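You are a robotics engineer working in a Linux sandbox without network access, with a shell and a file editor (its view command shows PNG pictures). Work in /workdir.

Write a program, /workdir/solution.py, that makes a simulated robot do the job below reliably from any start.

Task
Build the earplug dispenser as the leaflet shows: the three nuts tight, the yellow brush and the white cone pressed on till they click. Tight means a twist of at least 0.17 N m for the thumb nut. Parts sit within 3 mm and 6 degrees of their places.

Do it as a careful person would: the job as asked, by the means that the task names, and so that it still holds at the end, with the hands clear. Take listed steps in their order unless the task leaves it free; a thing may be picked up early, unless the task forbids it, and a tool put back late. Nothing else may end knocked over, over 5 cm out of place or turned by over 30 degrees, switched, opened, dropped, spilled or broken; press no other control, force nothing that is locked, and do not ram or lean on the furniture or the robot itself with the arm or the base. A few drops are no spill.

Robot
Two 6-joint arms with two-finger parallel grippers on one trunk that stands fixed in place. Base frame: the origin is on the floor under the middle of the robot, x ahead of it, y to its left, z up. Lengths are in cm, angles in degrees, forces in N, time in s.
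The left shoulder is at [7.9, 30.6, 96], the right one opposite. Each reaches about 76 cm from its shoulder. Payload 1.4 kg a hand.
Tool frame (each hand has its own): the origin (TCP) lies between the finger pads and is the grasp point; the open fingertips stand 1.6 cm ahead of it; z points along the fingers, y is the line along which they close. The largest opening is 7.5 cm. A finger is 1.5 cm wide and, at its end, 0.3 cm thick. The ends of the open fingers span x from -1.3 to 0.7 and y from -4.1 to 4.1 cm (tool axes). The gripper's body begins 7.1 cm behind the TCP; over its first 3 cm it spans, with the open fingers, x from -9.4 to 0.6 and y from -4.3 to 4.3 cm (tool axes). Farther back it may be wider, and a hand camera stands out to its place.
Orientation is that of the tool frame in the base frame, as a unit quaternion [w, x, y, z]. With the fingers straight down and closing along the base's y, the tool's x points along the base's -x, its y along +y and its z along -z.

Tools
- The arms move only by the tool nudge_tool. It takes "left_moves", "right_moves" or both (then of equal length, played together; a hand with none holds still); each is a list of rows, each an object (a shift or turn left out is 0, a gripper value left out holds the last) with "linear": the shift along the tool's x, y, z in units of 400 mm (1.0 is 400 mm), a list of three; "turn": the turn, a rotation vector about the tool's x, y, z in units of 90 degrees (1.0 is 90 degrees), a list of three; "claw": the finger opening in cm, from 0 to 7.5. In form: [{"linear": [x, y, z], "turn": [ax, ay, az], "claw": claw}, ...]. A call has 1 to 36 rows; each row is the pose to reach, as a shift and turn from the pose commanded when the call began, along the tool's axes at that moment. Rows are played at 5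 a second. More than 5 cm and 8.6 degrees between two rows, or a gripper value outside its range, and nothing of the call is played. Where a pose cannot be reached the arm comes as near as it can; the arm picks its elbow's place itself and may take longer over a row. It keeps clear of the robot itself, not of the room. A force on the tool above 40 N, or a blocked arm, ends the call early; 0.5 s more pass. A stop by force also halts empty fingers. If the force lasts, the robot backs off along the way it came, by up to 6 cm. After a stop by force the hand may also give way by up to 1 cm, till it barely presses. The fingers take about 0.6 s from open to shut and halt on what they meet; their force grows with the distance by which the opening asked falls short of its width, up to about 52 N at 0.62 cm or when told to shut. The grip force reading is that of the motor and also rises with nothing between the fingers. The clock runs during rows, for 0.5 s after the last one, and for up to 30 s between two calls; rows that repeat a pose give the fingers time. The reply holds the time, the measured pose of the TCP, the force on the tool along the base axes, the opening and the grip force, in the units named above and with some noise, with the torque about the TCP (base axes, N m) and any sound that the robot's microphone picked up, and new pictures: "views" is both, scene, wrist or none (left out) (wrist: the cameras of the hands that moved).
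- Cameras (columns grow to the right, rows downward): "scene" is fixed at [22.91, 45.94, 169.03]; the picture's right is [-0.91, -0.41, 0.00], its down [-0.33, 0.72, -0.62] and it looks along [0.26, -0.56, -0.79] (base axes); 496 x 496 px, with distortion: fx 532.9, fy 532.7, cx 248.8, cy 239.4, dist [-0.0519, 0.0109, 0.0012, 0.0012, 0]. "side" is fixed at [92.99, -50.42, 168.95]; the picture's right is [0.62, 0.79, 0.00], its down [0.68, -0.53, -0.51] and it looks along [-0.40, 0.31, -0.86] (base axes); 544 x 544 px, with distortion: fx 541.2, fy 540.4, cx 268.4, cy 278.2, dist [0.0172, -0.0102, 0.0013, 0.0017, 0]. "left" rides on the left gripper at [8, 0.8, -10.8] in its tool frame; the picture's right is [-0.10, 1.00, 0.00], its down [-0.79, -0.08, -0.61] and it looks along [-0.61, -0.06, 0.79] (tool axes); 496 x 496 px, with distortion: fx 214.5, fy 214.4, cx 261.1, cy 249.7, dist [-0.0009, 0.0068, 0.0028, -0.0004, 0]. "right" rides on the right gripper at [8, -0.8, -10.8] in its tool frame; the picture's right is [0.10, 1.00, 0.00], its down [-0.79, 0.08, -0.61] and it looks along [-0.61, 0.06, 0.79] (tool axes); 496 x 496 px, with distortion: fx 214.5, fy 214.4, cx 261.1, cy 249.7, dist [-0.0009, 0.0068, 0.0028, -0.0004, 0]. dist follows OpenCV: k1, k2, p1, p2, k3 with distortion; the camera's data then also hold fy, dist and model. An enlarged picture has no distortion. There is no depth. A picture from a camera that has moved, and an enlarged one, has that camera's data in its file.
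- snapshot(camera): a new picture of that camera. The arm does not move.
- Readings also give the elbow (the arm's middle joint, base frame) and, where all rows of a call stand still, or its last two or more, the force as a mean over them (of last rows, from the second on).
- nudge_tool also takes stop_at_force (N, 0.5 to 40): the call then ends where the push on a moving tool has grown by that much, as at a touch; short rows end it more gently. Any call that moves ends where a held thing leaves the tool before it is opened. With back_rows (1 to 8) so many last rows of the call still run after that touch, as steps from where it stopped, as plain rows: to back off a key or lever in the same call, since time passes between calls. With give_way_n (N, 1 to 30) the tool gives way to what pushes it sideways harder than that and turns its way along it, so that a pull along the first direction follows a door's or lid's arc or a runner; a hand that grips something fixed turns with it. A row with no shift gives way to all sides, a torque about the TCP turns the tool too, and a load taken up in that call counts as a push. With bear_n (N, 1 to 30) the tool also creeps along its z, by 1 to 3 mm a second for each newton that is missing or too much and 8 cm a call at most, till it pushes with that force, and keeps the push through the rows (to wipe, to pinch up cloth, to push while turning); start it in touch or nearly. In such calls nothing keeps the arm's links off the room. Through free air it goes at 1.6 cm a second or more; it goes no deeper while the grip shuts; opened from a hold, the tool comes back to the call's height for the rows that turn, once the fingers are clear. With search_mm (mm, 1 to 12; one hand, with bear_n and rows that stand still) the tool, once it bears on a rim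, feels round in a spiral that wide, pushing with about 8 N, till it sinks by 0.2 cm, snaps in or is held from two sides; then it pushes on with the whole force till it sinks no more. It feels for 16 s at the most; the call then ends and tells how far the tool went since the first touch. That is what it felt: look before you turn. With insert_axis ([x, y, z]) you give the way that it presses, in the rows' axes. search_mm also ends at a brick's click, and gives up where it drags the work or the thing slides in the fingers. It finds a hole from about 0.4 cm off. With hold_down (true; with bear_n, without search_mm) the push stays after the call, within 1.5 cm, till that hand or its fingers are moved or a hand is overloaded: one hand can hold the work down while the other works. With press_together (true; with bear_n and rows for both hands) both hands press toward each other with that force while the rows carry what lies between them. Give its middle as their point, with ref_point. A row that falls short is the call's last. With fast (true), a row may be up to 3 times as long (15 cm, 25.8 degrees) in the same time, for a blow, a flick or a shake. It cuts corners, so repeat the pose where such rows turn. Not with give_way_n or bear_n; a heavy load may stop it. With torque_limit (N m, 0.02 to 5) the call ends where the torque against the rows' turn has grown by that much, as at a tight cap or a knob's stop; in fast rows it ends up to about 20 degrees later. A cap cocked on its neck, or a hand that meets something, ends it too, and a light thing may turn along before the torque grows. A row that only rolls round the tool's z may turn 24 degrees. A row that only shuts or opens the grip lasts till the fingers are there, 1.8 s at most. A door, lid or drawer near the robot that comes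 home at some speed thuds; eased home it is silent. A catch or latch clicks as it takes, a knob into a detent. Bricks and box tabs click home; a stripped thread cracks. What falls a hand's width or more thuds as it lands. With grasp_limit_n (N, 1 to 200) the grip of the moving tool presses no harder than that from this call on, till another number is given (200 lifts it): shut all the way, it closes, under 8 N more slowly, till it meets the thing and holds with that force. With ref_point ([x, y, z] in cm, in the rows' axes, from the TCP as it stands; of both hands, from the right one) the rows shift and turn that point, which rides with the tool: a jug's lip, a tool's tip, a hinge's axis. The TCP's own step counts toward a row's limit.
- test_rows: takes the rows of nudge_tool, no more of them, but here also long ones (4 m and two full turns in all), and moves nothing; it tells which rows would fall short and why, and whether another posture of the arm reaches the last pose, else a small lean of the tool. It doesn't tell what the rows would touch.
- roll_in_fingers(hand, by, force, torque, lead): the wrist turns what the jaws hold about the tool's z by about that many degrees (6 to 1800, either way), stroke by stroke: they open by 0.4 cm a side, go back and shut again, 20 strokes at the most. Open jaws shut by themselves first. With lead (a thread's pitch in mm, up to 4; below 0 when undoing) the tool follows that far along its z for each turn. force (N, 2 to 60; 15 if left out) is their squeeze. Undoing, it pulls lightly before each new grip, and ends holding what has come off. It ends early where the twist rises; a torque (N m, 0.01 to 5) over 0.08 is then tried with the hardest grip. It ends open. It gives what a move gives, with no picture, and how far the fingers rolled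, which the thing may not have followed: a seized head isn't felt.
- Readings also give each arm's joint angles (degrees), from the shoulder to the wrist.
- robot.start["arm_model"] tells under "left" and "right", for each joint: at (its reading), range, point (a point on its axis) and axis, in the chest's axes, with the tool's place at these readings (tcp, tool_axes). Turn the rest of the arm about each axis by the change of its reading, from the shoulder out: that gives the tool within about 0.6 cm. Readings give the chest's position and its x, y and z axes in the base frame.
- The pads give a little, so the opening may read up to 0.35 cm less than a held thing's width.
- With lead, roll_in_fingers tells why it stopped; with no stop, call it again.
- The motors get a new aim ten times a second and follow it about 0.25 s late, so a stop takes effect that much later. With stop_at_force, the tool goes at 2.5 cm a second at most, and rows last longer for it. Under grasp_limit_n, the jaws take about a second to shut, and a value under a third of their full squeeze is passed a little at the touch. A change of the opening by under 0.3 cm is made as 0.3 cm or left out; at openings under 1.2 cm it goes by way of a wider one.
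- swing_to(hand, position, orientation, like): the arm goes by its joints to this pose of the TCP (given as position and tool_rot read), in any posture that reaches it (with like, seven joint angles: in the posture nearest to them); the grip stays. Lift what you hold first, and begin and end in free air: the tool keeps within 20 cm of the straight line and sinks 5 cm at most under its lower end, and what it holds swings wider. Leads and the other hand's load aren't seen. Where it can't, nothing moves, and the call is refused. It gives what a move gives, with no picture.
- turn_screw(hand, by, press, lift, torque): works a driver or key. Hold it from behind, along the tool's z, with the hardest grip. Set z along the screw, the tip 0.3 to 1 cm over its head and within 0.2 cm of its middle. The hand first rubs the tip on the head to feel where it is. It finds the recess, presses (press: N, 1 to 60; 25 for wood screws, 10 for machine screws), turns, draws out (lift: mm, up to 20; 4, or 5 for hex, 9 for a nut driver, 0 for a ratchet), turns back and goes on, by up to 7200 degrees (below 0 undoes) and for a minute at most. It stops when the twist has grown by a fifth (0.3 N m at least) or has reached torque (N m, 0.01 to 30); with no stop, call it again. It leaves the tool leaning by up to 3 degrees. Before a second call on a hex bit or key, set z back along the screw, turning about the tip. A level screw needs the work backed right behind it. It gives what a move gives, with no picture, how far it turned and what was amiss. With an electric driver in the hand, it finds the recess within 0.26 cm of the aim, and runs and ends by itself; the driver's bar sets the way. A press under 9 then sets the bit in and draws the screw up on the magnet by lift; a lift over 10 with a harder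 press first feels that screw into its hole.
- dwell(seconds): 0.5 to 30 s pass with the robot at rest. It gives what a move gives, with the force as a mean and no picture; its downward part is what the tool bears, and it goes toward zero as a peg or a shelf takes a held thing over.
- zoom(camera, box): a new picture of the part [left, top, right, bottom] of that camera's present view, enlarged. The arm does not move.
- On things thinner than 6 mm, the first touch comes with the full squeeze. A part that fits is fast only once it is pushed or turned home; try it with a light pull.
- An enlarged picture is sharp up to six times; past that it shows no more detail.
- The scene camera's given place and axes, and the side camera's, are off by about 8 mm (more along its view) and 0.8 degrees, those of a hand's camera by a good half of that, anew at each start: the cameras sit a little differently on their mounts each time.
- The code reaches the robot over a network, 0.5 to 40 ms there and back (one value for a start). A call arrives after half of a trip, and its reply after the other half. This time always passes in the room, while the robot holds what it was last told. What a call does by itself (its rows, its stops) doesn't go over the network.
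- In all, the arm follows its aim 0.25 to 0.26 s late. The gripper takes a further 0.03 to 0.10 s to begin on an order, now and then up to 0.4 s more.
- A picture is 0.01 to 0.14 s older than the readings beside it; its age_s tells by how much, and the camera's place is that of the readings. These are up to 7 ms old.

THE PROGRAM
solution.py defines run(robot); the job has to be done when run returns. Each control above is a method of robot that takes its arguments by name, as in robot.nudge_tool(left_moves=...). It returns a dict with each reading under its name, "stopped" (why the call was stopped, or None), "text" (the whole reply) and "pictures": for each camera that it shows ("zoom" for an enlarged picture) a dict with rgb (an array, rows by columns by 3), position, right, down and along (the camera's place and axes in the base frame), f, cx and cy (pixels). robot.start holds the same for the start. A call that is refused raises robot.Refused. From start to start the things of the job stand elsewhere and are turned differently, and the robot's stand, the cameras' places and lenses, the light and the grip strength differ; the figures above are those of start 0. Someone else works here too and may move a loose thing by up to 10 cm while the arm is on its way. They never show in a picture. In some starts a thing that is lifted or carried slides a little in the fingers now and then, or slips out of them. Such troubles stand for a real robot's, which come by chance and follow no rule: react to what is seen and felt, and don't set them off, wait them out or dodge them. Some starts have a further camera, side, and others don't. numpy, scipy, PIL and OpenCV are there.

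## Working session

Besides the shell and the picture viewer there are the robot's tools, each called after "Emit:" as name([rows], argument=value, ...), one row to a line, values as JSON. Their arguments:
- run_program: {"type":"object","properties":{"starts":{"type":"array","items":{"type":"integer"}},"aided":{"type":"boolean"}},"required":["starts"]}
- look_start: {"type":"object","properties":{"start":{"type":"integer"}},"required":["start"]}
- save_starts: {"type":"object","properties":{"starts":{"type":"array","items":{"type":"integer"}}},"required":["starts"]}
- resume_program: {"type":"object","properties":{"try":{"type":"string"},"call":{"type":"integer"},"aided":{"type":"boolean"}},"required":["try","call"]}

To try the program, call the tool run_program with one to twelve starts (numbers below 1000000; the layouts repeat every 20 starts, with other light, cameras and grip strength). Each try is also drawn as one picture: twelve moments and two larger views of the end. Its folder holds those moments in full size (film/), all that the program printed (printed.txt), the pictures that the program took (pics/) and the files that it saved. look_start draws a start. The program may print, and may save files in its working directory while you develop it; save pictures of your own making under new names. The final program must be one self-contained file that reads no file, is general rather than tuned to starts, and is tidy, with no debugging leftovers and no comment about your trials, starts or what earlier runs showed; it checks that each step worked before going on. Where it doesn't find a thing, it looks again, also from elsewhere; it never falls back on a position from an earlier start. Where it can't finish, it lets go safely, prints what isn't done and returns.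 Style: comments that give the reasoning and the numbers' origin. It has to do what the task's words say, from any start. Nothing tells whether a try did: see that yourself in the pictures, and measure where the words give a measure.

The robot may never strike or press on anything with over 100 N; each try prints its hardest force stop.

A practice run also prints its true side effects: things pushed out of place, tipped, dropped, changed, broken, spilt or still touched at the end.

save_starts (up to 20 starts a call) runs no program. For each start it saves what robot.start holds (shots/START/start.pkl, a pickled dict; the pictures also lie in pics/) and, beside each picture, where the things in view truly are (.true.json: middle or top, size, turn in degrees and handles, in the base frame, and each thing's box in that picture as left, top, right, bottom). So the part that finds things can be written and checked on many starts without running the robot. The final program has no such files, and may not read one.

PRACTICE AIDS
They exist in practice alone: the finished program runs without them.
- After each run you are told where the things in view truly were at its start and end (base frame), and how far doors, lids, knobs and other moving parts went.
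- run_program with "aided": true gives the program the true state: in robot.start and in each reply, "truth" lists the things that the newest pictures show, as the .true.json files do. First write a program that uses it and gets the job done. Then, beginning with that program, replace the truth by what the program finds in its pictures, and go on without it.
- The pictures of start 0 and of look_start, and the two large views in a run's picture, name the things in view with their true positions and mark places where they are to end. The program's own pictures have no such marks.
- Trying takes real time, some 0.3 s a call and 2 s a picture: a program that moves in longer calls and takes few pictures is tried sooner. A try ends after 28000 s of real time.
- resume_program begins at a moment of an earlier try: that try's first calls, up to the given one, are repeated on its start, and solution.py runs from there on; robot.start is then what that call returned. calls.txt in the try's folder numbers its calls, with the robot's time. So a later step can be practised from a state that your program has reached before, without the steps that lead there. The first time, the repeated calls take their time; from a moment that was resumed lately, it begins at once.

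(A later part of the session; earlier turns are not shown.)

```bash
cd /workdir && cat src/d_arm.py
```

```text
# ---------------------------------------------------------------- the arms
# Lengths are those of robot.start["arm_model"]. Poses are reckoned from the shoulder: the
# first joint's axis at the height of the second.

SHOULDERS = {"left": np.array([6.0, 30.0, 96.0]), "right": np.array([6.0, -30.0, 96.0])}
LINKS = [((0, 0, 0), 2), ((2, 0, 0), 1), ((0, 0, 26.4), 1), ((24.5, 0, 6), 1), ((7.4, 0, 0), 2), ((0, 0, 0), 0)]
FLANGE = pose((16.63, 0, -4.4), [[0, 0, 1], [0, 1, 0], [-1, 0, 0]])
UPPER_ARM, FOREARM = 26.4, np.hypot(24.5, 6)
STRETCH = 51.0  # shoulder to wrist with the elbow still bent by 18 degrees
LOW, HIGH = np.array([-140, -80, -70, -84, -85, -115]), np.array([140, 110, 80, 84, 85, 115])
STIFFNESS = np.radians([80, 80, 80, 10, 10, 10])  # N m for each degree that a joint trails its aim
FRICTION = np.array([0.55, 1.7, 1.2, 1.5, 0.85, 0.8])  # degrees by which a sliding joint trails its aim


def chain(q):
    """The tool's pose, and a point on each joint's axis and that axis."""
    T, points, axes = np.eye(4), [], []
    for (offset, axis), a in zip(LINKS, q):
        T = T @ pose(offset, rot(np.eye(3)[axis] * a))
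        points.append(T[:3, 3])
        axes.append(T[:3, axis])
    return T @ FLANGE, np.array(points), np.array(axes)


def forward(q):
    return chain(q)[0]


def inverse(T):
    """Joint angles for one tool pose or many, and by how many cm each lies out of reach."""
    R = T[..., :3, :3]
    x, y, z = np.moveaxis(T[..., :3, 3] - 16.63 * R[..., 2] - 4.4 * R[..., 0], -1, 0)
    q1 = np.arctan2(y, x)
    c, s = np.cos(q1)[..., None], np.sin(q1)[..., None]
    ahead, across = c * R[..., 0, :] + s * R[..., 1, :], c * R[..., 1, :] - s * R[..., 0, :]
    pitch = np.arctan2(-R[..., 2, 2], ahead[..., 2])
    q5, q6 = np.arcsin(across[..., 2].clip(-1, 1)), np.arctan2(across[..., 0], across[..., 1])
    u, v = np.hypot(x, y) - 2 - 7.4 * np.cos(pitch), z + 7.4 * np.sin(pitch)
    span = np.hypot(u, v).clip(5, STRETCH)
    upper = np.arctan2(v, u) + np.arccos((UPPER_ARM ** 2 + span ** 2 - FOREARM ** 2) / (2 * UPPER_ARM * span))
    fore = np.arctan2(v, u) - np.arccos((FOREARM ** 2 + span ** 2 - UPPER_ARM ** 2) / (2 * FOREARM * span))
    q2 = np.pi / 2 - upper
    q3 = np.arctan2(6, 24.5) - fore - q2
    return np.degrees(np.stack([q1, q2, q3, pitch - q2 - q3, q5, q6], -1)), np.hypot(u, v) - STRETCH


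def weight_torques(q):
    """N m at each joint from the arm's own weight, with rough masses (kg) for its links."""
    _, p, axes = chain(q)
    masses = [(1, 1.5, (p[1] + p[2]) / 2), (2, 1.0, (p[2] + p[3]) / 2), (3, 0.85, p[4]), (5, 0.7, p[4] + 8 * axes[5])]
    return sum((np.arange(6) <= link) * (np.cross(at - p, -0.0981 * mass * UP) * axes).sum(1)
               for link, mass, at in masses)


def attitude(azimuth, tilt, roll=0.0):
    """The tool's axes with the fingers tilted from straight down toward an azimuth."""
    return rot(UP * azimuth) @ rot((0, 180 - tilt, 0)) @ rot(UP * roll)


def camera_seat(side):
    """A hand camera's nominal pose in the tool frame."""
    y = 0.8 if side == "left" else -0.8
    along = unit((-0.6093, -0.075 * y, 0.7907))
    right = unit(np.cross(along, UP))
    return pose((8, y, -10.8), np.c_[right, np.cross(along, right), along])


# One finger, as fitted to the hand cameras' pictures: its cross-sections from the tip to the root.
FINGER = [[(0.5, 0, 1.6), (-0.61, 0, 1.6), (0.44, 0.305, 1.6), (0.487, 0, 0.175), (-1.92, 0, 0.175)],
          [(0.477, 0.068, -0.865), (-2.875, 0.068, -0.865), (0.436, 0.687, -0.865)],
          [(0.436, 0.347, -5.29), (-6.935, 0.347, -5.29), (0.436, 2.5, -5.29)]]
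PALM = Shape(box((-9.4, 0.8), (-7, 7), (-10, -6.7), 5), box((-9, 0), (-4.5, 4.5), (-24, -10), 5))


def fingers(opening):
    return Shape(*[Hull((np.array(a + b) + (0, opening / 2, 0)) * (1, side, 1), step=0.15)
                   for side in (-1, 1) for a, b in zip(FINGER, FINGER[1:])])


# What the readings don't tell about an arm, learnt from its camera by a Kalman filter: the
# shoulder's pose, each joint's zero, the camera's seat, each joint's sag for a N m, half its
# play, and a remainder that only holds near the present posture.
STAND, ZERO, SEAT, SAG, PLAY, LOCAL = [slice(k, k + 6) for k in range(0, 36, 6)]
LOCAL_SPREAD = np.array([0.08, 0.06, 0.08, 0.12, 0.12, 0.12])
FIRST_GUESS = np.r_[np.zeros(18), 0, 0.07, 0.07, 0, 0, 0, 0.25, 0, 0, 0, 0.1, 0.1, np.zeros(6)]
FIRST_SPREAD = np.r_[2.5, 2.5, 1, 0.5, 0.5, 2, 1, 1, 1, 2.5, 2.5, 2.5, [0.4] * 3, [0.3] * 3,
                     0, 0.05, 0.05, 0.3, 0.3, 0, 0.12, 0, 0, 0.05, 0.1, 0.1, LOCAL_SPREAD]


class Arm:
    """One arm. Its motors are at q, by the readings; its links are at self.angles."""

    def __init__(self, robot, side, floor):
        self.robot, self.side = robot, side
        self.guess = floor @ pose(SHOULDERS[side])
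        self.state, self.spread = FIRST_GUESS.copy(), np.diag(FIRST_SPREAD ** 2)
        self.q = self.aim = self.motor_angles(robot.start)
        self.flank = np.zeros(6)  # -1 to 1: on which side of its play each joint lies
        self.camera_seat = camera_seat(side)
        self.lens = robot.start["pictures"][side]
        self.load = 0.0
        self.read(robot.start)
        self.synchronise()

    def motor_angles(self, reply):
        """The joint readings are rounded to 0.1 degree; the tool's and the elbow's places refine them."""
        q = np.array(reply[self.side + "_joint angles"])[[0, 1, 3, 4, 5, 6]] - (0, 0, 90, 0, 90, 0)
        q *= (1, 1, 1, 1, -1, 1) if self.side == "right" else (-1, 1, 1, 1, 1, -1)
        T, points, axes = chain(q)
        rows, misses = [np.eye(6) / 0.035], [np.zeros(6)]
        for name, point, joints, noise in (("_position", T[:3, 3], 6, 0.012), ("_elbow", points[2], 2, 0.02)):
            rows.append(np.radians(np.cross(axes, point - points)).T * (np.arange(6) < joints) / noise)
            misses.append((reply[self.side + name] - SHOULDERS[self.side] - point) / noise)
        return q + np.linalg.lstsq(np.vstack(rows), np.concatenate(misses), rcond=None)[0]

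    def read(self, reply, way=()):
        q = self.motor_angles(reply)
        for step in np.diff([self.q, *way, q], axis=0):
            self.flank = np.clip(self.flank + step / np.maximum(self.state[PLAY], 0.08), -1, 1)
        keep = np.ones(36)
        keep[LOCAL] = np.exp(-norm(q - self.q) / 40 - 0.15 * np.minimum(np.abs(q - self.q), 1))
        self.state, self.spread = self.state * keep, self.spread * np.outer(keep, keep)
        self.spread[LOCAL, LOCAL] += np.diag(LOCAL_SPREAD ** 2 * (1 - keep[LOCAL] ** 2))
        self.q, self.reply, self.opening = q, reply, reply[self.side + "_gripper_width"]

    def synchronise(self):
        """Make the commanded pose a known one again: swing_to sets it exactly."""
        T = forward(self.q)
        x, y, z, w = Rotation.from_matrix(T[:3, :3]).as_quat()
        self.aim = self.q
        self.read(self.robot.swing_to(hand=self.side, position=(T[:3, 3] + SHOULDERS[self.side]).tolist(),
                                      orientation=[w, x, y, z], like=self.reply[self.side + "_joint angles"]))

    def error(self, q):
        """Link angles less motor angles, in the middle of the play."""
        return self.state[ZERO] + self.state[LOCAL] + self.state[SAG] * weight_torques(q)

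    @property
    def shoulder(self):
        return moved(self.guess, *self.state[STAND].reshape(2, 3))

    @property
    def seat(self):
        return moved(self.camera_seat, *self.state[SEAT].reshape(2, 3))

    @property
    def angles(self):
        return self.q + self.error(self.q) - self.state[PLAY] * self.flank

    @property
    def hand(self):
        return self.shoulder @ forward(self.angles)

    def solve(self, hand):
        return inverse(inv(self.shoulder) @ hand)

    def rates(self, angles, point=None):
        """The hand's shift (at a point; the TCP if none) and turn for a degree of each joint."""
        T, points, axes = chain(angles)
        shoulder = self.shoulder
        point = apply(shoulder, T[:3, 3]) if point is None else point
        axes = axes @ shoulder[:3, :3].T
        return np.r_[np.radians(np.cross(axes, point - apply(shoulder, points))).T, axes.T]

    def camera_rates(self):
        """How the camera's pose depends on the filter's state."""
        hand = self.hand
        eye = apply(hand, self.seat[:3, 3])
        joints, stand = self.rates(self.angles, eye), np.eye(6)
        stand[:3, 3:] = np.radians(np.cross(np.eye(3), eye - self.shoulder[:3, 3])).T
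        return np.hstack([stand, joints, np.kron(np.eye(2), hand[:3, :3]), joints * weight_torques(self.q),
                          -joints * self.flank, joints])

    def learn(self, rates, free):
        """Take over what a fit found about a pose whose prior came from this filter."""
        gain = self.spread @ rates.T @ free.stiffness
        self.state = self.state + gain @ difference(free.T, free.start)
        self.spread = self.spread - gain @ (inv(free.stiffness) - free.spread) @ gain.T

    def camera(self):
        hand = self.hand
        return Camera(hand @ self.seat, [Body("fingers", fingers(self.opening), hand), Body("palm", PALM, hand)])

    def picture(self, camera, left, top, size):
        box = [float(left), float(top), float(left + size), float(top + size)]
        return View(self.robot.zoom(camera=self.side, box=box)["pictures"]["zoom"], camera)

    def send(self, aims, claws, way=()):
        """Play joint aims as rows, one each, with more between them where a row would be too long."""
        rows, last = [], self.aim
        for aim, claw in zip(aims, claws):
            step = difference(forward(aim), forward(last))
            count = int(max(norm(step[:3]) / 4.8, norm(step[3:]) / 8.3)) + 1
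            rows += [(last + (aim - last) * (k + 1) / count, claw) for k in range(count)]
            last = aim
        for first in range(0, len(rows), 36):
            back, moves = inv(forward(self.aim)), []
            for self.aim, claw in rows[first:first + 36]:
                T = back @ forward(self.aim)
                moves.append({"linear": (T[:3, 3] / 40).tolist(), "turn": (rotvec(T[:3, :3]) / 90).tolist()})
                if claw is not None:
                    moves[-1]["claw"] = float(claw)
            reply = self.robot.nudge_tool(**{self.side + "_moves": moves})
            if reply["stopped"] or "out of reach" in reply["text"]:
                self.read(reply)
                self.synchronise()
                return reply
        self.read(reply, way)
        return reply

    def follow(self, path, claw=None):
        """Take the links through these angles, one set a row, leading each joint by its friction."""
        aims, way, last, flank = [], [], self.angles, self.flank
        for angles in path:
            sense = np.sign(angles - last) * (np.abs(angles - last) > 0.01)
            flank = np.where(sense, sense, flank)
            q = angles - self.error(angles - self.state[ZERO]) + self.state[PLAY] * flank
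            aims.append(q + FRICTION * sense)
            way.append(q)
            last = angles
        aims += [aims[-1]] * 2 + [way[-1]]
        return self.send(aims, [claw] * len(aims), way[:-4])


def paced(path, speed=3.5, gentle=0.3):
    """Sets of joint angles along a path, a row apart: up to speed cm a row, gently at both ends."""
    path = np.array(path)
    steps = [difference(forward(b), forward(a)) for a, b in zip(path, path[1:])]
    marks = np.cumsum([0] + [max(norm(s[:3]), norm(s[3:]) / 2, 1e-6) for s in steps])
    half, step = [0.0], gentle
    while half[-1] < marks[-1] / 2:
        half.append(half[-1] + step)
        step = min(step * 1.8, speed)
    half = np.array(half) * marks[-1] / 2 / half[-1]
    stops = np.r_[half[1:], marks[-1] - half[-2::-1]]
    return np.stack([np.interp(stops, marks, column) for column in path.T], 1)
```

```bash
cd /workdir && cat src/e_find.py; for f in build rec load m_survey sv2 sv3 bundle t_hunt util; do echo "#### $f"; cat dev/$f.py; done
```

```text
# ---------------------------------------------------------------- finding the board

def find_board(views, bodies, height):
    """The world frame, as the robot's base frame has it, from the colours of the board and its big parts."""
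    xs, ys = np.arange(*BOARD_X, 0.5) + 0.25, np.arange(*BOARD_Y, 0.5) + 0.25
    cells = np.stack(np.meshgrid(xs, ys, 0.3), -1)[:, :, 0]
    plan = np.zeros(cells.shape, np.float32) + COLOURS["board"]
    for body in bodies:
        if body.name in COLOURS:
            plan[body.distance(cells.reshape(-1, 3)).reshape(cells.shape[:2]) < 0.15] = COLOURS[body.name]

    def features(rgb):
        r, g, b = np.log(cv2.GaussianBlur(rgb.astype(np.float32), (0, 0), 2) + 10).transpose(2, 0, 1)
        return np.dstack([g / 2, r - g, g - b])

    plane = np.stack(np.meshgrid(np.arange(5, 100, 0.5), np.arange(-85, 85, 0.5), height), -1)[:, :, 0]
    found = []
    for yaw in range(-15, 16, 3):
        turned = pose(R=rot(UP * yaw))
        scores = sum(maximum_filter(cv2.matchTemplate(features(sample(v.rgb, v.project(apply(turned, plane))[0])),
                                                      features(plan), cv2.TM_CCOEFF_NORMED), 3).clip(0) ** 2 for v in views)
        row, column = np.unravel_index(scores.argmax(), scores.shape)
        found.append((scores.max(), turned @ pose(plane[row, column] - (xs[0], ys[0], 0))))
    return max(found, key=lambda pair: pair[0])


# ---------------------------------------------------------------- finding loose parts
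# Very many poses are scored at once against all views: by edges where the part would have
# them, and by its colour. The best are shaken, scored again and at last fitted.

_heights = np.linspace(-1, 1, 160)
SIGHTS = np.array([heading(137.508 * k) * np.sqrt(1 - z * z) + UP * z for k, z in enumerate(_heights)], np.float32)
SEARCHED_X, SEARCHED_Y = (-25, 18), (-54, 54)


@lru_cache(None)
def templates(kind):
    """About the part's middle: points and tangents of its edges as seen along each of SIGHTS; points inside it."""
    rng, count = np.random.default_rng(0), 48 if kind.size < 3 else 96
    edges = [seen_edges(kind.middle + 40 * sight, Part(kind, np.eye(4))) for sight in SIGHTS]
    edges = np.array([rows[np.linspace(0, len(rows) - 1, count).astype(int)] for rows in edges])
    inner = rng.uniform(kind.shape.points.min(0), kind.shape.points.max(0), (2000, 3))
    inner = inner[kind.shape.distance(inner) < -0.07][:12]
    return [a.astype(np.float32) for a in (edges[:, :, 0] - kind.middle, edges[:, :, 1], inner - kind.middle)]


def tints(view):
    """Brightness, redness and yellowness of each pixel, as logarithms against the board's wood."""
    r, g, b = np.log(cv2.resize(view.rgb, None, fx=0.5, fy=0.5, interpolation=cv2.INTER_AREA) + np.float32(6)).transpose(2, 0, 1)
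    tint = np.dstack([g, r - g, g - b])
    wood = np.array([(x, y, 0) for x in (-18.5, -16, -13.5, -11.5, 9.5) for y in range(-36, 37, 2)], float)
    pixels = view.project(wood)[0]
    u, v = (pixels[view.inside(pixels)] / 2).astype(int).T
    return tint - np.median(tint[v, u], 0) if len(u) > 10 else None


def lookup(image, pixels, *layer):
    return image[(*layer, pixels[..., 1].astype(int).clip(0, image.shape[-2] - 1),
                  pixels[..., 0].astype(int).clip(0, image.shape[-1] - 1))]


class Hunt:
    """The search for one kind of part in some views."""

    def __init__(self, kind, views, known):
        self.kind, self.views, self.known = kind, views, known
        self.colour, self.open = {}, {}
        for view in views:
            tint = tints(view)
            beyond = np.maximum(kind.colour[:, 0] - tint, tint - kind.colour[:, 1]).clip(0) / (0.25, 0.08, 0.15)
            self.colour[view] = np.exp(-(beyond ** 2).sum(2))
            self.open[view] = np.zeros(view.size[::-1] // 8, np.uint8)
            self.open[view][2:-2, 2:-2] = 1
            for body in view.camera.blockers:
                for solid in body.shape.solids:
                    pixels, depth = view.project(apply(body.T, solid.table[:, 0]))
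                    if (depth > 1).any():
                        cv2.fillConvexPoly(self.open[view], cv2.convexHull((pixels[depth > 1] / 8).astype(np.int32)), 0)

    def resting(self, places, rotations):
        """The places, raised or lowered till the part touches the ground."""
        corners = (self.kind.corners - self.kind.middle) @ rotations.transpose(0, 2, 1)
        return np.c_[places[:, :2], (ground(corners + places[:, None]) - corners[..., 2]).max(1)]

    def score(self, places, rotations, slack):
        """From 0 to 1: how well edges, which may be off by slack cm, and colour bear each pose out."""
        points, tangents, inner = templates(self.kind)
        sums = np.zeros((3, len(places)))
        for view in self.views:
            pixels, depth = view.project(places)
            seen = np.flatnonzero(lookup(self.open[view], pixels / 8))
            back = inv(view.camera.T)
            f, centre = np.float32(view.f), (view.centre + 0.5).astype(np.float32)
            shrink = int(np.clip(round(slack * view.f / 35), 1, 12))
            maps = view.smoothed(shrink)
            for some in np.array_split(seen, len(seen) // 2000 + 1):
                p = apply(back, places[some]).astype(np.float32)[:, None]
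                R = (back[:3, :3] @ rotations[some]).astype(np.float32)
                sight = ((p @ R)[:, 0] @ SIGHTS.T).argmin(1)
                R = np.ascontiguousarray(R.transpose(0, 2, 1))
                X, t, Y = points[sight] @ R + p, tangents[sight] @ R, inner @ R + p
                X = X[..., :2] / X[..., 2:]
                run = t[..., :2] - X * t[..., 2:]
                bins = (np.arctan2(run[..., 0], -run[..., 1]) * np.float32(8 / np.pi) + np.float32(8.5)).astype(int) & 7
                weight = 35 / norm(p[:, 0], axis=1)
                sums[0, some] += weight * lookup(maps, (centre + f * X) / shrink, bins).mean(1)
                sums[1, some] += weight * lookup(self.colour[view], (centre + f * Y[..., :2] / Y[..., 2:]) / 2).mean(1)
                sums[2, some] += weight
        edges, colour = sums[:2] / (sums[2] + 0.25)
        return edges * np.minimum(0.3 + 1.2 * colour, 1)

    def guesses(self, step):
        """Poses in which the part could lie, wherever the views show edges and its colour."""
        kind = self.kind
        cells = np.stack(np.meshgrid(np.arange(*SEARCHED_X, step), np.arange(*SEARCHED_Y, step), 0), -1).reshape(-1, 3)
        spins = np.arange(0, max(kind.spins, 1), 8)
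        leans = [t for t in (12, 30, 70) if t < 20 or kind.size < 2]
        for tilt in (*kind.rests, *leans):
            count = max(1, int(2 * np.pi * kind.size * np.sin(np.radians(tilt)) / (1.6 * step)))
            rotations = np.array([rot(tilt * heading(360 * k / count)) @ rot(UP * spin) for k in range(count) for spin in spins])
            spots = cells
            if tilt in leans:  # it can only lean on the board's edge
                spots = cells[within(cells, BOARD_X, BOARD_Y, kind.size) & ~within(cells, BOARD_X, BOARD_Y)]
            low = ((kind.corners - kind.middle) @ rotations[0].T)[:, 2].min()
            spots = spots + UP * (ground(spots) - low)[:, None]
            sums = np.zeros((3, len(spots)))
            for view in self.views:
                pixels = view.project(spots)[0]
                busy = cv2.blur(view.response(4).max(0), (int(kind.size * view.f / 60) | 1,) * 2)
                colour = cv2.blur(self.colour[view], (int(kind.radius * view.f / 60) | 1,) * 2)
                sums += lookup(self.open[view], pixels / 8) * np.array(
                    [lookup(busy, pixels / 4) > 0.03, lookup(colour, pixels / 2), np.ones(len(spots))])
            spots = spots[(sums[0] > 0.6 * sums[2]) & (sums[1] > 0.3 * sums[2])]
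            for body in self.known:
                spots = spots[body.distance(spots) > (0.25 if body.name != "pegs" else -1)]
            rotations = np.tile(rotations, (len(spots), 1, 1))
            yield self.resting(np.repeat(spots, count * len(spins), 0), rotations), rotations

    def best(self, count):
        """So many of the likeliest poses, with their scores."""
        kind, rng, seeds = self.kind, np.random.default_rng(0), []
        step = 0.2 + 0.07 * kind.size
        for places, rotations in self.guesses(step):
            scores = self.score(places, rotations, 0.7 * step)
            for _ in range(min(count + 3, len(scores))):
                k = scores.argmax()
                seeds.append((places[k], rotations[k]))
                scores[norm(places - places[k], axis=1) < 0.8 * kind.radius] = 0
        if not seeds:
            return []
        places, rotations = map(np.array, zip(*seeds))
        for shake in (0.8, 0.6, 0.45, 0.3, 0.2, 0.15):
            noise = rng.normal(size=(len(seeds), 150, 6)) * shake * step * (np.arange(150) > 0)[:, None]
            noise = noise.reshape(-1, 6)
            rotations = Rotation.from_rotvec(noise[:, 3:] / kind.size).as_matrix() @ np.repeat(rotations, 150, 0)
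            places = np.repeat(places, 150, 0) + 0.7 * noise[:, :3]
            floor = self.resting(places, rotations)[:, 2]
            places[:, 2] = places[:, 2].clip(floor - 0.3, floor + 1)
            scores = self.score(places, rotations, max(0.7 * shake * step, 0.08)).reshape(-1, 150)
            keep = scores.argmax(1) + 150 * np.arange(len(seeds))
            places, rotations = places[keep], rotations[keep]
        return [(s, Part(kind, pose(p - R @ kind.middle, R))) for s, p, R in zip(scores.max(1), places, rotations)]


def overlap(a, b):
    return b.distance(apply(a.T, templates(a.kind)[2] + a.kind.middle)).min() < 0 or norm(a.middle - b.middle) < 1.3


def find_parts(kinds, views, known):
    """The likeliest parts of these kinds (a kind is listed once for each that is wanted)."""
    offers = [offer for kind in dict.fromkeys(kinds) for offer in Hunt(kind, views, known).best(kinds.count(kind))]
    found = []
    for score, part in sorted(offers, key=lambda offer: -offer[0]):
        if not any(overlap(part, other) or overlap(other, part) for _, other in found):
            found.append((score, part))
    return found
#### build
"""build.py [main.py] : src/*.py (+ dev recorder + main) -> solution.py"""
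import glob,sys
s=''.join(open(f).read() for f in sorted(glob.glob('/workdir/src/*.py')))
if len(sys.argv)>1:
    s+='\n\n'+open('/workdir/dev/rec.py').read()
    for m in sys.argv[1:]: s+='\n\n'+open(m).read()
open('/workdir/solution.py','w').write(s); compile(s,'solution.py','exec'); print(len(s.splitlines()),'lines')
#### rec
import pickle, sys, time, traceback
np.set_printoptions(precision=2, suppress=True, linewidth=200)
class Recorder:
    def __init__(s, robot):
        s.robot, s.f, s.n = robot, open('rec.pkl', 'wb'), 0
        s.start, s.Refused = robot.start, robot.Refused
        s.real = {}
        s.put('start', {}, robot.start)
    def put(s, name, kw, r):
        r = dict(r)
        r['pictures'] = {k: {**p, 'rgb': cv2.imencode('.png', p['rgb'])[1]} for k, p in (r.get('pictures') or {}).items()}
        pickle.dump((name, kw, r), s.f); s.f.flush()
    def __getattr__(s, name):
        def call(**kw):
            t = time.time(); r = getattr(s.robot, name)(**kw); s.n += 1
            e = s.real.setdefault(name, [0, 0]); e[0] += 1; e[1] += time.time() - t
            s.put(name, kw, {**r, 'real': time.time() - t}); return r
        return call
def run(robot):
    out = sys.stdout; sys.stdout = open('log.txt', 'w', buffering=1); t = time.time(); R = Recorder(robot); msg = ''
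    try: msg = main(R) or ''
    except Exception: msg = traceback.format_exc()[-600:]; traceback.print_exc(file=sys.stdout)
    sys.stdout = out
    print(msg, 'real %.0f' % (time.time() - t), {k: (v[0], round(v[1])) for k, v in R.real.items()})
#### load
import os; os.environ["OMP_NUM_THREADS"]=os.environ["OPENBLAS_NUM_THREADS"]="1"
import glob,sys,pickle,time
sys.path.insert(0,'/workdir/dev')
from util import *
for _f in sorted(glob.glob('/workdir/src/*.py')):
    exec(compile(open(_f).read(),_f,'exec'))
np.set_printoptions(precision=2,suppress=True,linewidth=200)
def bright(a,g=.7): return (255*(a/255.)**g).astype('uint8')
def overlay(view,bodies,others=(),up=1,crop=None):
    im=bright(view.rgb)
    if up!=1: im=cv2.resize(im,None,fx=up,fy=up,interpolation=cv2.INTER_CUBIC)
    for b in bodies:
        P,px,n,d=drawn(view,b.T,seen_edges(view.camera.T[:3,3],b,list(bodies)+list(others)))
        if not len(P): continue
        o,c=edge_offsets(view,px,n,2)
        for p,g in zip(px,(c>0)&(abs(o)<1.2)):
            u,v=np.round((p+.5)*up-.5).astype(int); im[v,u]=(0,255,0) if g else (255,0,0)
    return im
def records(d):
    out=[]
    with open(d+'/rec.pkl','rb') as f:
        while True:
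            try: out.append(pickle.load(f))
            except Exception: return out
def decode(r):
    r=dict(r); r['pictures']={k:{**p,'rgb':cv2.imdecode(p['rgb'],1)} for k,p in r['pictures'].items()}; return r
class EndOfRecord(Exception): pass
class Replay:
    class Refused(Exception): pass
    def __init__(s,d,stop=None): s.R=records(d); s.start=decode(s.R[0][2]); s.n=0; s.stop=stop
    def __getattr__(s,name):
        def call(**kw):
            s.n+=1
            if s.n>=len(s.R) or s.n==s.stop: raise EndOfRecord('end')
            if s.R[s.n][0]!=name: raise EndOfRecord(f'call {s.n}: {name} but recorded {s.R[s.n][0]}')
            return decode(s.R[s.n][2])
        return call
#### m_survey
def viewpoint(arm, target, distance, steep, skew=0, lead=22, roll=0):
    to = np.array(target, float) - arm.shoulder[:3, 3]
    az = np.degrees(np.arctan2(to[1], to[0])) + skew
    R = attitude(az, steep + lead - 37.6, roll)
    return pose(target - distance * attitude(az, steep)[:, 2] - R @ arm.seat[:3, 3], R)
def main(robot):
    B=[Body('board',BOARD,np.eye(4)),Body('base',BASE,np.eye(4))]+[Body(n,SHAPES[n],pose((*p,0))) for n,p in LAID.items()]
    p=robot.start['pictures']['scene']; n=len(p['rgb'])
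    p=robot.zoom(camera='scene',box=[0,0,n,n])['pictures']['zoom']
    sc,W=find_board([View(p,Camera('scene',camera_pose(p)))],B,75.1)
    arms={s:Arm(robot,s,inv(W)) for s in('left','right')}
    def park(A): A.follow(paced([A.angles,[30 if A.side=='left' else -30,-15,15,75,0,0]]))
    park(arms['left'])
    for side,targets in(('right',[((-10,10),-15),((-11,-12),15),((-11,-34),-10)]),('left',[((-10,12),15),((-11,32),-15)])):
        A=arms[side]
        def go(T,claw=None):
            th=A.solve(T)[0].clip(LOW,HIGH); r=A.follow(paced([A.angles,th]),claw); print(robot.n,side,th,'err',A.angles-th,r['stopped'])
        go(viewpoint(A,(-13,-22 if side=='right' else 22,0),28,22,0,0))
        for w in(7,4,0.8):
            A.send([A.aim]*3,[w]*3); robot.zoom(camera=side,box=[120,170,400,450])
        robot.zoom(camera=side,box=[211,195,311,295])
        for t,skew in targets:
            go(viewpoint(A,(*t,0),40,32,skew,20),0.3)
            robot.zoom(camera=side,box=[0,0,496,496]); k=176
            for i in range(2):
                for j in range(3): robot.zoom(camera=side,box=[j*160,i*160,j*160+k,i*160+k])
        if side=='right': park(A)
#### sv2
from sv import *
exec(open('/workdir/dev/m_survey.py').read().split('def main')[0])
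def landmarks(): return [Body('board',BOARD,np.eye(4)),Body('base',BASE,np.eye(4)),Body('holders',HOLDERS,np.eye(4))]+[Part(k,pose(p)) for k,p in LAID.items()]
def survey(s):
    robot=Replay(rundir(s)); B=landmarks(); out=[]; log=''
    p=robot.zoom()['pictures']['zoom']; sc,W=find_board([View(p,Camera(camera_pose(p)))],B,75.1)
    arms={s:Arm(robot,s,inv(W)) for s in('left','right')}
    def park(A): A.follow(paced([A.angles,[30 if A.side=='left' else -30,-15,15,75,0,0]]))
    park(arms['left'])
    for side,n in(('right',3),('left',2)):
        A=arms[side]
        def go(): A.read(robot.nudge_tool())
        go(); V=[]
        for w in(7,4,0.8):
            go(); V.append(A.picture(Camera(A.seat,[Body('f',fingers(A.opening),np.eye(4)),Body('p',PALM,np.eye(4))]),0,0,0))
        robot.zoom()
        F=Free([v.camera for v in V],A.spread[SEAT,SEAT]); sh=locate([(v,v.camera.blockers[0]) for v in V],F,[],.6); A.learn(np.eye(36)[SEAT],F)
        log+=f' | F{sh:.2f} {abs(difference(A.seat,FT[s,side])).reshape(2,3).max(1)}'
        for k in range(n):
            go(); cam=A.camera(); V=[A.picture(cam,0,0,0) for i in range(7)]; H=A.camera_rates()
            F=Free([cam]+cam.blockers,H@A.spread@H.T+doubt(.01,.02))
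            sh=locate(list(product(V[:1],B)),F,B,.7); sh2,c=fit(list(product(V[1:],B)),F,B,(5,3,2,2)); A.learn(H,F); d=difference(F.T,F.start)
            log+=f' {sh:.2f}/{sh2:.2f}/{np.sqrt(d@F.stiffness@d):.1f}'
            out.append((side,cam.T,A.hand,A.opening,list(range(robot.n-6,robot.n+1))))
        if side=='right': go()
    print(s,log,flush=True); return out,{k:(A.state,A.spread,A.guess) for k,A in arms.items()}
FT=pickle.load(open('/workdir/dev/fing2.pkl','rb'))[1]
if __name__=='__main__':
    from multiprocessing import Pool
    with Pool(2) as p: pickle.dump(p.map(survey,range(20)),open('sv2.pkl','wb'))
#### sv3
from sv2 import *
SV=pickle.load(open('/workdir/dev/sv2.pkl','rb'))
def stand(s): return {3:(0,-5),15:(0,-5),16:(0,-5),6:(-15,-15),9:(-15,-15),18:(-15,-15)}.get(s%20,(0,0))
def origin(s): return np.array([61+stand(s)[0],-12+stand(s)[1],75.1])
def views(s):
    R=records(rundir(s)); out=[]
    for side,T,H,w,ix in SV[s][0]:
        cam=Camera(T,[Body('fingers',fingers(w),H),Body('palm',PALM,H)]); cam.side=side
        out.append([View(decode(R[i][2])['pictures']['zoom'],cam) for i in ix])
    return out
def truth(s):
    T={}
    for n,k,r in records(rundir(s)):
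        for t in r.get('truth') or []:
            c=np.array(t['centre'])-origin(s)
            if not any(t['name']==a and norm(c-b)<.5 for (a,b) in T): T[t['name'],tuple(c)]=t
    return T
def ortho(VV,res=7):
    X=np.stack(np.meshgrid(np.arange(24,-26,-1/res),np.arange(52,-54,-1/res),0,indexing='ij'),-1)[:,:,0]; best=np.zeros(X.shape[:2]); im=np.zeros(X.shape,'uint8')
    for V in VV:
        w=V[0].project(X)[0]; free=(w[...,1]<215)|(abs(w[...,0]-261)>80)
        for v in V[1:]:
            px,d=v.project(X); q=np.where(v.inside(px)&free,1/norm(X-v.camera.T[:3,3]-(8,0,0),axis=2),0); m=q>best; best[m]=q[m]; im[m]=sample(cv2.GaussianBlur(v.rgb,(0,0),1),px)[m]
    return im
if __name__=='__main__':
    for k in(0,1): mont([bright(ortho(views(s)),.85) for s in range(10*k,10*k+10)],f'/tmp/o{k}.png',2,labels=range(10*k,10*k+10))
    print([len(truth(s)) for s in range(20)]); print({k[0]:v for k,v in truth(0).items() if 'nut' in k[0] or 'cone' in k[0] or 'brush' in k[0]})
def crop(VV,X,size,k=0,n=240):
    X=np.array(X,float); L=[]
    for V in VV:
        c=[(min(px.min(),(496-px).min()),v) for v in V[1:] for px,d in[v.project(X)]]; m,v=max(c,key=lambda a:a[0])
        if m>5 and not any(b.hides(X[None],v.camera.T[:3,3])[0] for b in v.camera.blockers): L.append((v.project(X)[1],v))
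    L.sort(key=lambda a:a[0]); v=L[min(k,len(L)-1)][1]; e=unit(X-v.camera.T[:3,3]); r=unit(np.cross(e,(1,0,1))); d=np.cross(e,r)
    g=np.linspace(-size/2,size/2,n); px=v.project(X+g[None,:,None]*r+g[:,None,None]*d)[0].astype('f4')
    return bright(cv2.remap(v.rgb,px[...,0],px[...,1],cv2.INTER_CUBIC))
#### bundle
from sv3 import *
from scipy.spatial import cKDTree
def bundle(items,build,P,keys,reaches,sig=.2,hold=1,minclear=0):
    """items: (pairs, free, others); bodies get shapes (and poses, if given) from build(P)->{name:shape or (shape,T)}"""
    D=.002
    for it,reach in enumerate(reaches):
        S=build(P); SP={k:build({**P,k:P[k]+D}) for k in keys}; Js=[]; nk=len(keys)
        dep={(k,n):not all(np.array_equal(a.table,b.table) for a,b in zip(S[n].solids,SP[k][n].solids)) for k in keys for n in S}
        for ci,(pairs,F,others) in enumerate(items):
            for v,b in pairs: b.shape=S[b.name]
            E=outlines(pairs,others); tr={}; Jc=[]
            for v,b in pairs:
                X,px,nr,d=drawn(v,b.T,E[v.camera,b])
                if not len(X): continue
                o,c=edge_offsets(v,px,nr,reach); g=pixel_rates(v,X,px,nr,d); J=np.zeros((len(X),nk+6))
                for j,k in enumerate(keys):
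                    if k=='_u': J[:,j]=nr[:,0]
                    if k=='_v': J[:,j]=nr[:,1]
                    if dep[k,b.name]:
                        if (k,b,v.camera) not in tr:
                            Y=apply(b.T,SP[k][b.name].edges(apply(inv(b.T),v.camera.T[:3,3]))[:,0]); tr[k,b,v.camera]=cKDTree(Y),Y
                        t,Y=tr[k,b,v.camera]; dd,ix=t.query(X); J[:,j]=np.where(dd<5*D,((Y[ix]-X)*g).sum(1)/D,0)
                if '_u' in P: o=o-nr@(P['_u'],P['_v'])
                J[:,-6:]=F.rates(v,b,X,g); Jc.append(np.c_[J,o,c*(c>minclear)/np.hypot(.4,.005*v.f/d)**2/4])
            Js.append(np.concatenate(Jc).astype('f4'))
        n=nk+6*len(items); s=np.zeros(n)
        for wd in(1,.5,.35,.35):
            H=np.zeros((n,n)); b=np.zeros(n); H[:nk,:nk]=np.eye(nk)/(sig if it>=hold else 1e-5)**2
            for ci,(A,(pairs,F,others)) in enumerate(zip(Js,items)):
                J,o,w=A[:,:-2].astype(float),A[:,-2],A[:,-1]; sl=slice(nk+6*ci,nk+6*ci+6); ix=np.r_[:nk,sl]
                H[sl,sl]+=F.stiffness; b[sl]+=F.stiffness@difference(F.start,F.T)
                w=w/(1+((o-J@s[ix])/max(wd*reach,1))**2)**2; H[np.ix_(ix,ix)]+=J.T@(J*w[:,None]); b[ix]+=J.T@(w*o)
            s=np.linalg.solve(H,b)
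        for j,k in enumerate(keys): P[k]+=s[j]
        for ci,(pairs,F,others) in enumerate(items): F.move(s[nk+6*ci:][:6])
    print('share',np.array([np.mean((abs(A[:,-2])<1)&(A[:,-1]>0)) for A in Js])[:24]); print(', '.join('%s=%.3f'%(k,P[k]) for k in keys))
#### t_hunt
from sv3 import *
NAME={'hopper tube':'tube','hopper lid':'lid'}
def one(s):
    V=[stitched(v[1:]) for v in views(s)]; B=landmarks(); t=time.time(); K=[LONG,SHORT,NUT,CONE,BRUSH,TUBE,LID]
    F=find_parts([k for k in K for i in range(k.count)],V,B); T=truth(s); o=f'{s} {time.time()-t:.0f}s'
    for k in K:
        o+=' |'+k.name[:2]+k.name[-1]
        for i,(sc,p) in enumerate([x for x in F if x[1].kind is k][:k.count+1]):
            e=[norm(p.middle-c) for (n,c) in T if NAME.get(n,n)==k.name]; tl=angle(p.T[:3,2],UP)
            o+=(' (%.2f)'%sc if i==k.count else ' %.2f'%sc+('' if e and min(e)<.35 else '@%.0f,%.0f,t%.0f'%(*p.middle[:2],tl)))
    print(o,flush=True); return [(sc,p.name,p.T) for sc,p in F]
if __name__=='__main__':
    from multiprocessing import Pool
    with Pool(2) as p: pickle.dump(p.map(one,[int(a) for a in sys.argv[1:]] or range(20),1),open('hunt.pkl','wb'))
#### util
from PIL import Image, ImageDraw
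import numpy as np
def mont(ims,out,n,size=None,labels=None):
    ims=[Image.open(f).convert('RGB') if isinstance(f,str) else (Image.fromarray(f) if isinstance(f,np.ndarray) else f) for f in ims]
    if size: ims=[i.resize((size,int(size*i.height/i.width)),Image.LANCZOS) for i in ims]
    w=max(i.width for i in ims);h=max(i.height for i in ims)
    M=Image.new('RGB',(w*n,h*((len(ims)+n-1)//n)))
    d=ImageDraw.Draw(M)
    for k,i in enumerate(ims):
        M.paste(i,(k%n*w,k//n*h))
        if labels: d.text((k%n*w+3,k//n*h+3),str(labels[k]),fill=(255,255,0))
    M.save(out)
```

View /workdir/start0/pics/000_scene.png

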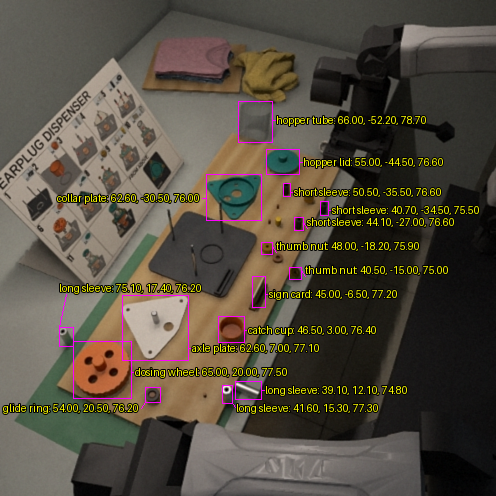

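View /workdir/start0/pics/000_side.png

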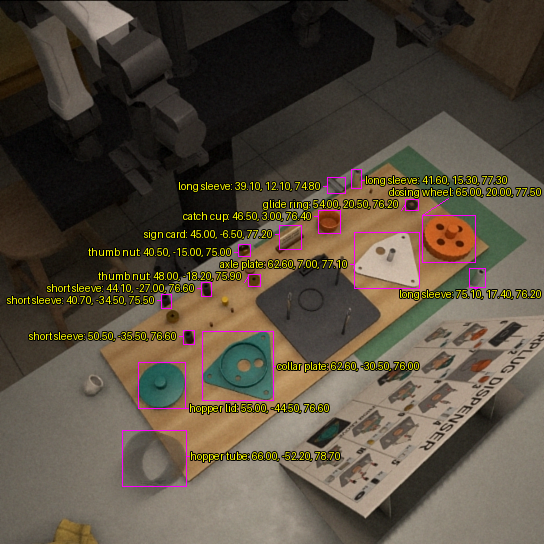

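```bash
cd /workdir && ls -la /tmp/*.png | tail -40; cat dev/sv.py; python -c "
import json;d=json.load(open('shots/0/pics/000_scene.true.json'));print(json.dumps(d)[:5000])" 2>&1 | head -50; ls shots/0 shots/0/*
```

```text
-rw-r--r-- 1 agent agent 2674619 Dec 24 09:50 /tmp/a.png
-rw-r--r-- 1 agent agent 2709361 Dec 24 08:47 /tmp/b.png
-rw-r--r-- 1 agent agent 2556445 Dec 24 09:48 /tmp/o0.png
-rw-r--r-- 1 agent agent 2607061 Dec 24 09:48 /tmp/o1.png
from load import *
def rundir(s): return glob.glob(f'/workdir/runs/01[01]_start{s}')[0]
def fingerdata(s):
    R=records(rundir(s)); out={}
    for side in('right','left'):
        A=Arm.__new__(Arm); A.side=side; st=R[0][2]
        M=inv(pose(SHOULDERS[side])@forward(A.motor_angles(st)))@camera_pose(st['pictures'][side]); L=[]
        for n,k,r in R:
            if side+'_gripper_width' in r: w=r[side+'_gripper_width']
            if n=='zoom' and k['camera']==side and len(L)<4: L.append((w,decode(r)['pictures']['zoom']))
        out[side]=(M,L)
    return out
{"time_s": 0.0, "things": [{"name": "catch cup", "centre": [46.5, 3.0, 76.4], "size": [4.8, 4.8, 2.6], "yaw": -90.0, "tilt": 0, "foot_top_z": [75.1, 77.7], "box": [218, 316, 244, 342]}, {"name": "long sleeve", "centre": [39.1, 12.1, 74.8], "size": [1.6, 1.6, 4.5], "yaw": 90.0, "tilt": 90, "foot_top_z": [73.7, 75.9], "box": [235, 381, 261, 399]}, {"name": "long sleeve", "centre": [41.6, 15.3, 77.3], "size": [1.6, 1.6, 4.5], "yaw": -70.0, "tilt": 0, "foot_top_z": [75.1, 79.6], "box": [222, 385, 232, 403]}, {"name": "long sleeve", "centre": [75.1, 17.4, 76.2], "size": [1.6, 1.6, 4.5], "yaw": 20.0, "tilt": 0, "foot_top_z": [74.0, 78.5], "box": [59, 327, 73, 346]}, {"name": "axle plate", "centre": [62.6, 7.0, 77.1], "size": [14.8, 12.5, 3.9], "yaw": -90.0, "tilt": 0, "foot_top_z":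 [75.1, 79.0], "box": [122, 295, 188, 360]}, {"name": "glide ring", "centre": [54.0, 20.5, 76.2], "size": [2.6, 2.6, 0.6], "yaw": -90.0, "tilt": 0, "foot_top_z": [75.9, 76.5], "box": [145, 387, 160, 402]}, {"name": "dosing wheel", "centre": [65.0, 20.0, 77.5], "size": [10.3, 10.3, 4.8], "yaw": -90.0, "tilt": 0, "foot_top_z": [75.1, 79.9], "box": [73, 341, 131, 398]}, {"name": "short sleeve", "centre": [40.7, -34.5, 75.5], "size": [1.6, 1.6, 3.0], "yaw": -83.0, "tilt": 0, "foot_top_z": [74.0, 77.0], "box": [320, 201, 328, 215]}, {"name": "short sleeve", "centre": [44.1, -27.0, 76.6], "size": [1.6, 1.6, 3.0], "yaw": 16.0, "tilt": 0, "foot_top_z": [75.1, 78.1], "box": [294, 217, 303, 230]}, {"name": "short sleeve", "centre": [50.5, -35.5, 76.6], "size": [1.6, 1.6, 3.0], "yaw": -90.0, "tilt": 0, "foot_top_z": [75.1, 78.1], "box": [283, 183, 290, 196]}, {"name": "collar plate", "centre": [62.6, -30.5, 76.0], "size": [14.8, 12.5, 1.7], "yaw": -90.0, "tilt": 0, "foot_top_z": [75.1, 76.8], "box": [206, 174, 261, 220]}, {"name": "hopper tube", "centre": [66.0, -52.2, 78.7], "size": [8.0, 8.0, 8.0], "yaw": -2.0, "tilt": 12, "foot_top_z": [74.0, 83.5], "box": [238, 101, 272, 142]}, {"name": "hopper lid", "centre": [55.0, -44.5, 76.6], "size": [8.4, 8.4, 3.0], "yaw": -90.0, "tilt": 0, "foot_top_z": [75.1, 78.1], "box": [266, 149, 299, 174]}, {"name": "sign card", "centre": [45.0, -6.5, 77.2], "size": [5.6, 0.3, 4.2], "yaw": -90.0, "tilt": 0, "foot_top_z": [75.1, 79.3], "box": [252, 276, 265, 307]}, {"name": "thumb nut", "centre": [40.5, -15.0, 75.0], "size": [2.4, 2.4, 1.6], "yaw": 94.0, "tilt": 23, "foot_top_z": [73.8, 76.3], "box": [289, 267, 301, 279]}, {"name": "thumb nut", "centre": [48.0, -18.2, 75.9], "size": [2.4, 2.4, 1.6], "yaw": -78.0, "tilt": 0, "foot_top_z": [75.1, 76.7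], "box": [261, 242, 272, 254]}]}
shots/0/start.pkl

shots/0:
pics
start.pkl

shots/0/pics:
000_left.json
000_left.png
000_left.true.json
000_right.json
000_right.png
000_right.true.json
000_scene.json
000_scene.png
000_scene.true.json
000_side.json
000_side.png
000_side.true.json
```

View /tmp/o0.png

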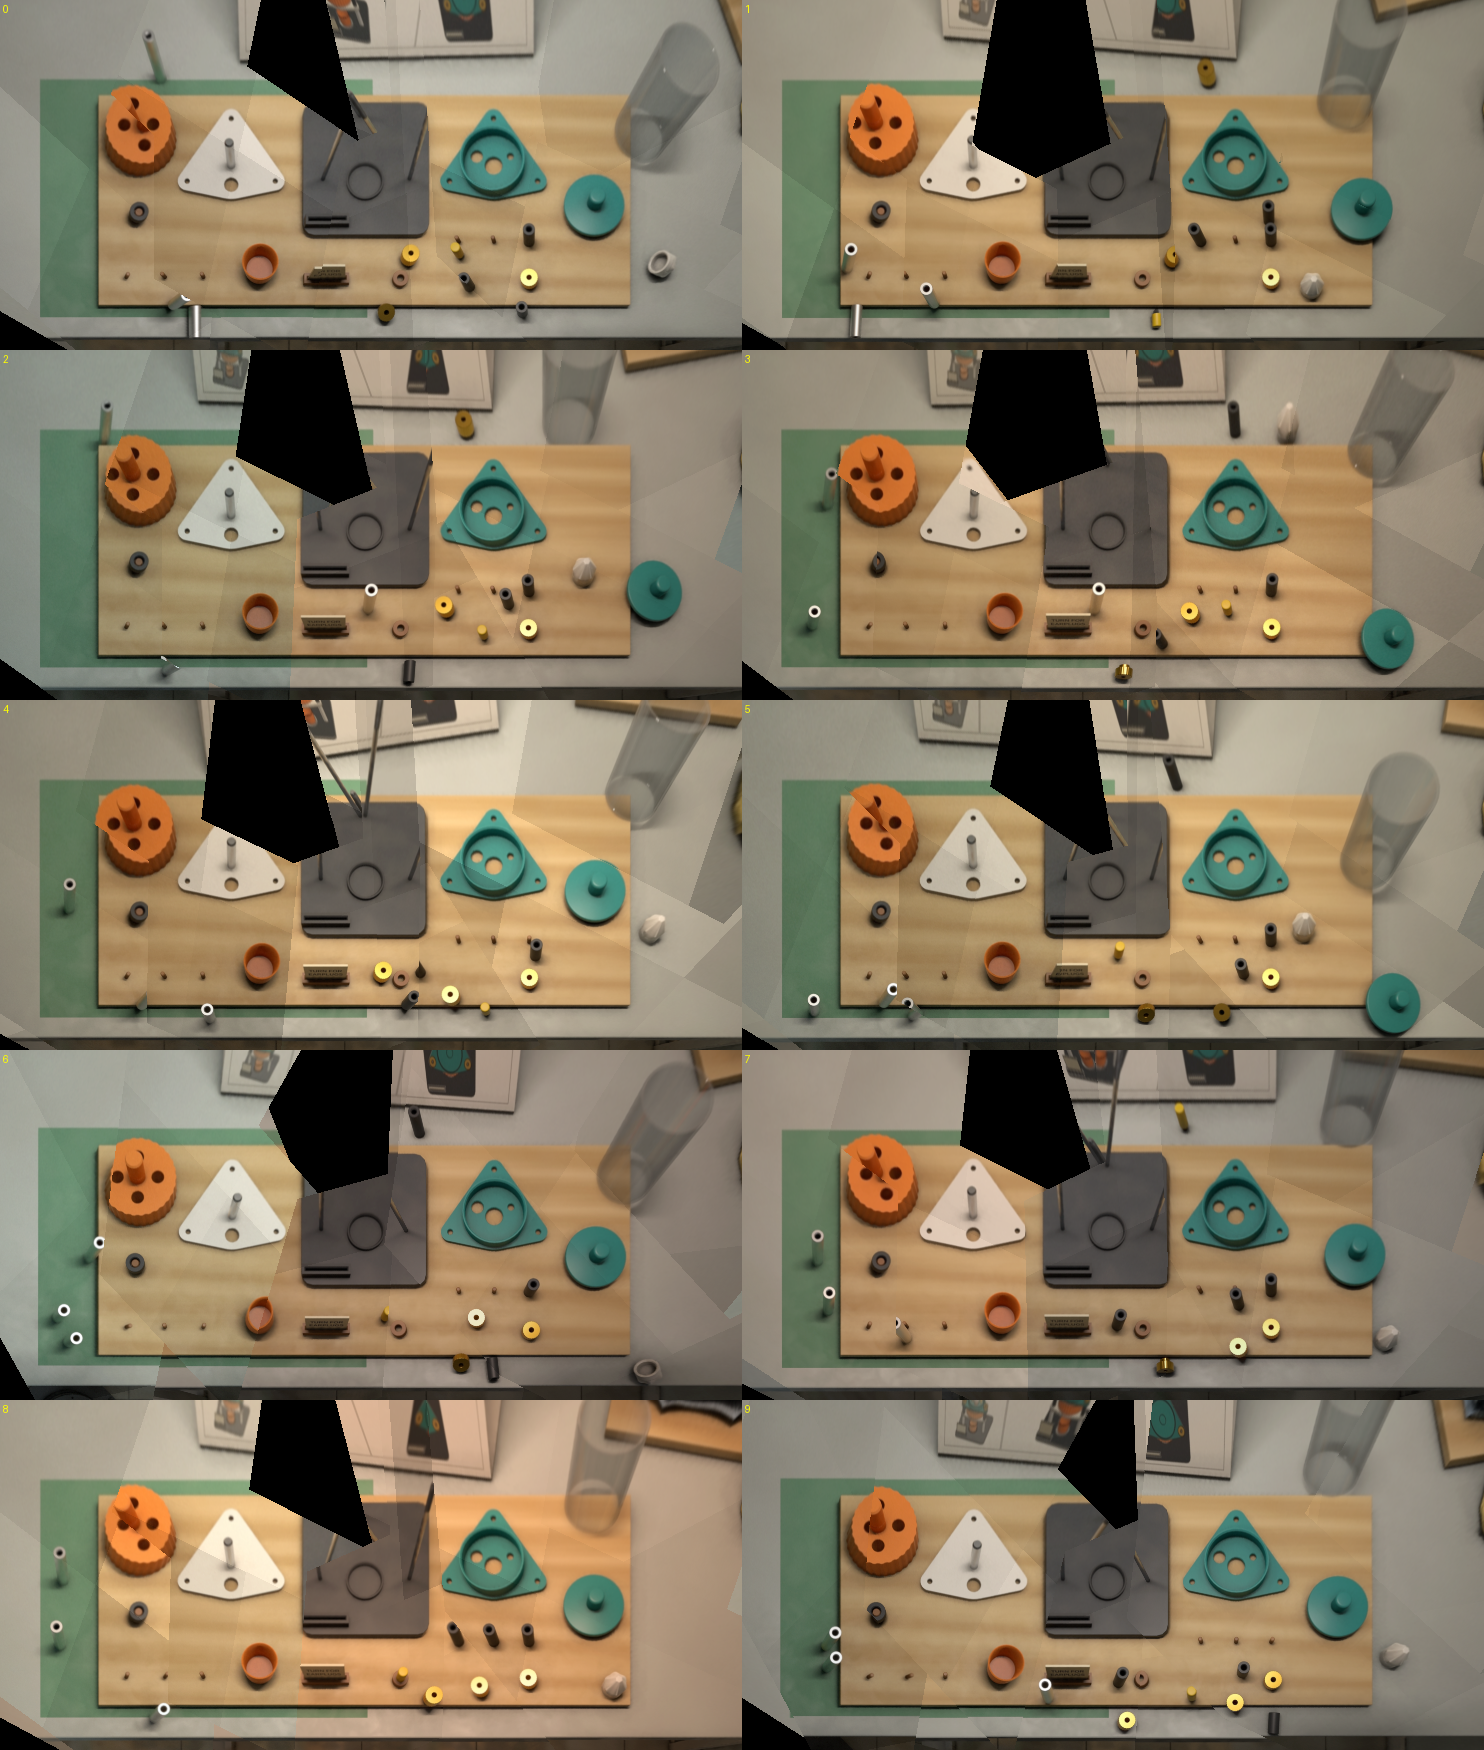

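```bash
cd /workdir/dev && cat > /tmp/t.py <<'E'
import sys; sys.path.insert(0,'/workdir/dev')
from load import *
D,Z=pickle.load(open('/workdir/runs/007_start0/cal.pkl','rb'))
print(len(D),len(Z)); print(type(Z[0]), [type(x) for x in Z[0]] if isinstance(Z[0],tuple) else Z[0].keys())
print(type(D[0]), D[0].keys() if isinstance(D[0],dict) else [type(x) for x in D[0]])
E
python /tmp/t.py; ls /workdir/runs/007_start0 /workdir/runs/007_start0/pics | head -30
```

```text
56 8
/workdir/runs/007_start0:
cal.pkl
calls.txt
film
film.png
log.txt
pics
printed.txt
solution.py

/workdir/runs/007_start0/pics:
000_left.json
000_left.png
000_right.json
000_right.png
000_scene.json
000_scene.png
000_side.json
000_side.png
001_right.json
001_right.png
002_zoom.json
002_zoom.png
003_zoom.json
003_zoom.png
004_zoom.json
004_zoom.png
005_zoom.json
005_zoom.png
006_zoom.jsonTraceback (most recent call last):
  File "/tmp/t.py", line 4, in <module>
    print(len(D),len(Z)); print(type(Z[0]), [type(x) for x in Z[0]] if isinstance(Z[0],tuple) else Z[0].keys())
                                     ~^^^
KeyError: 0
```

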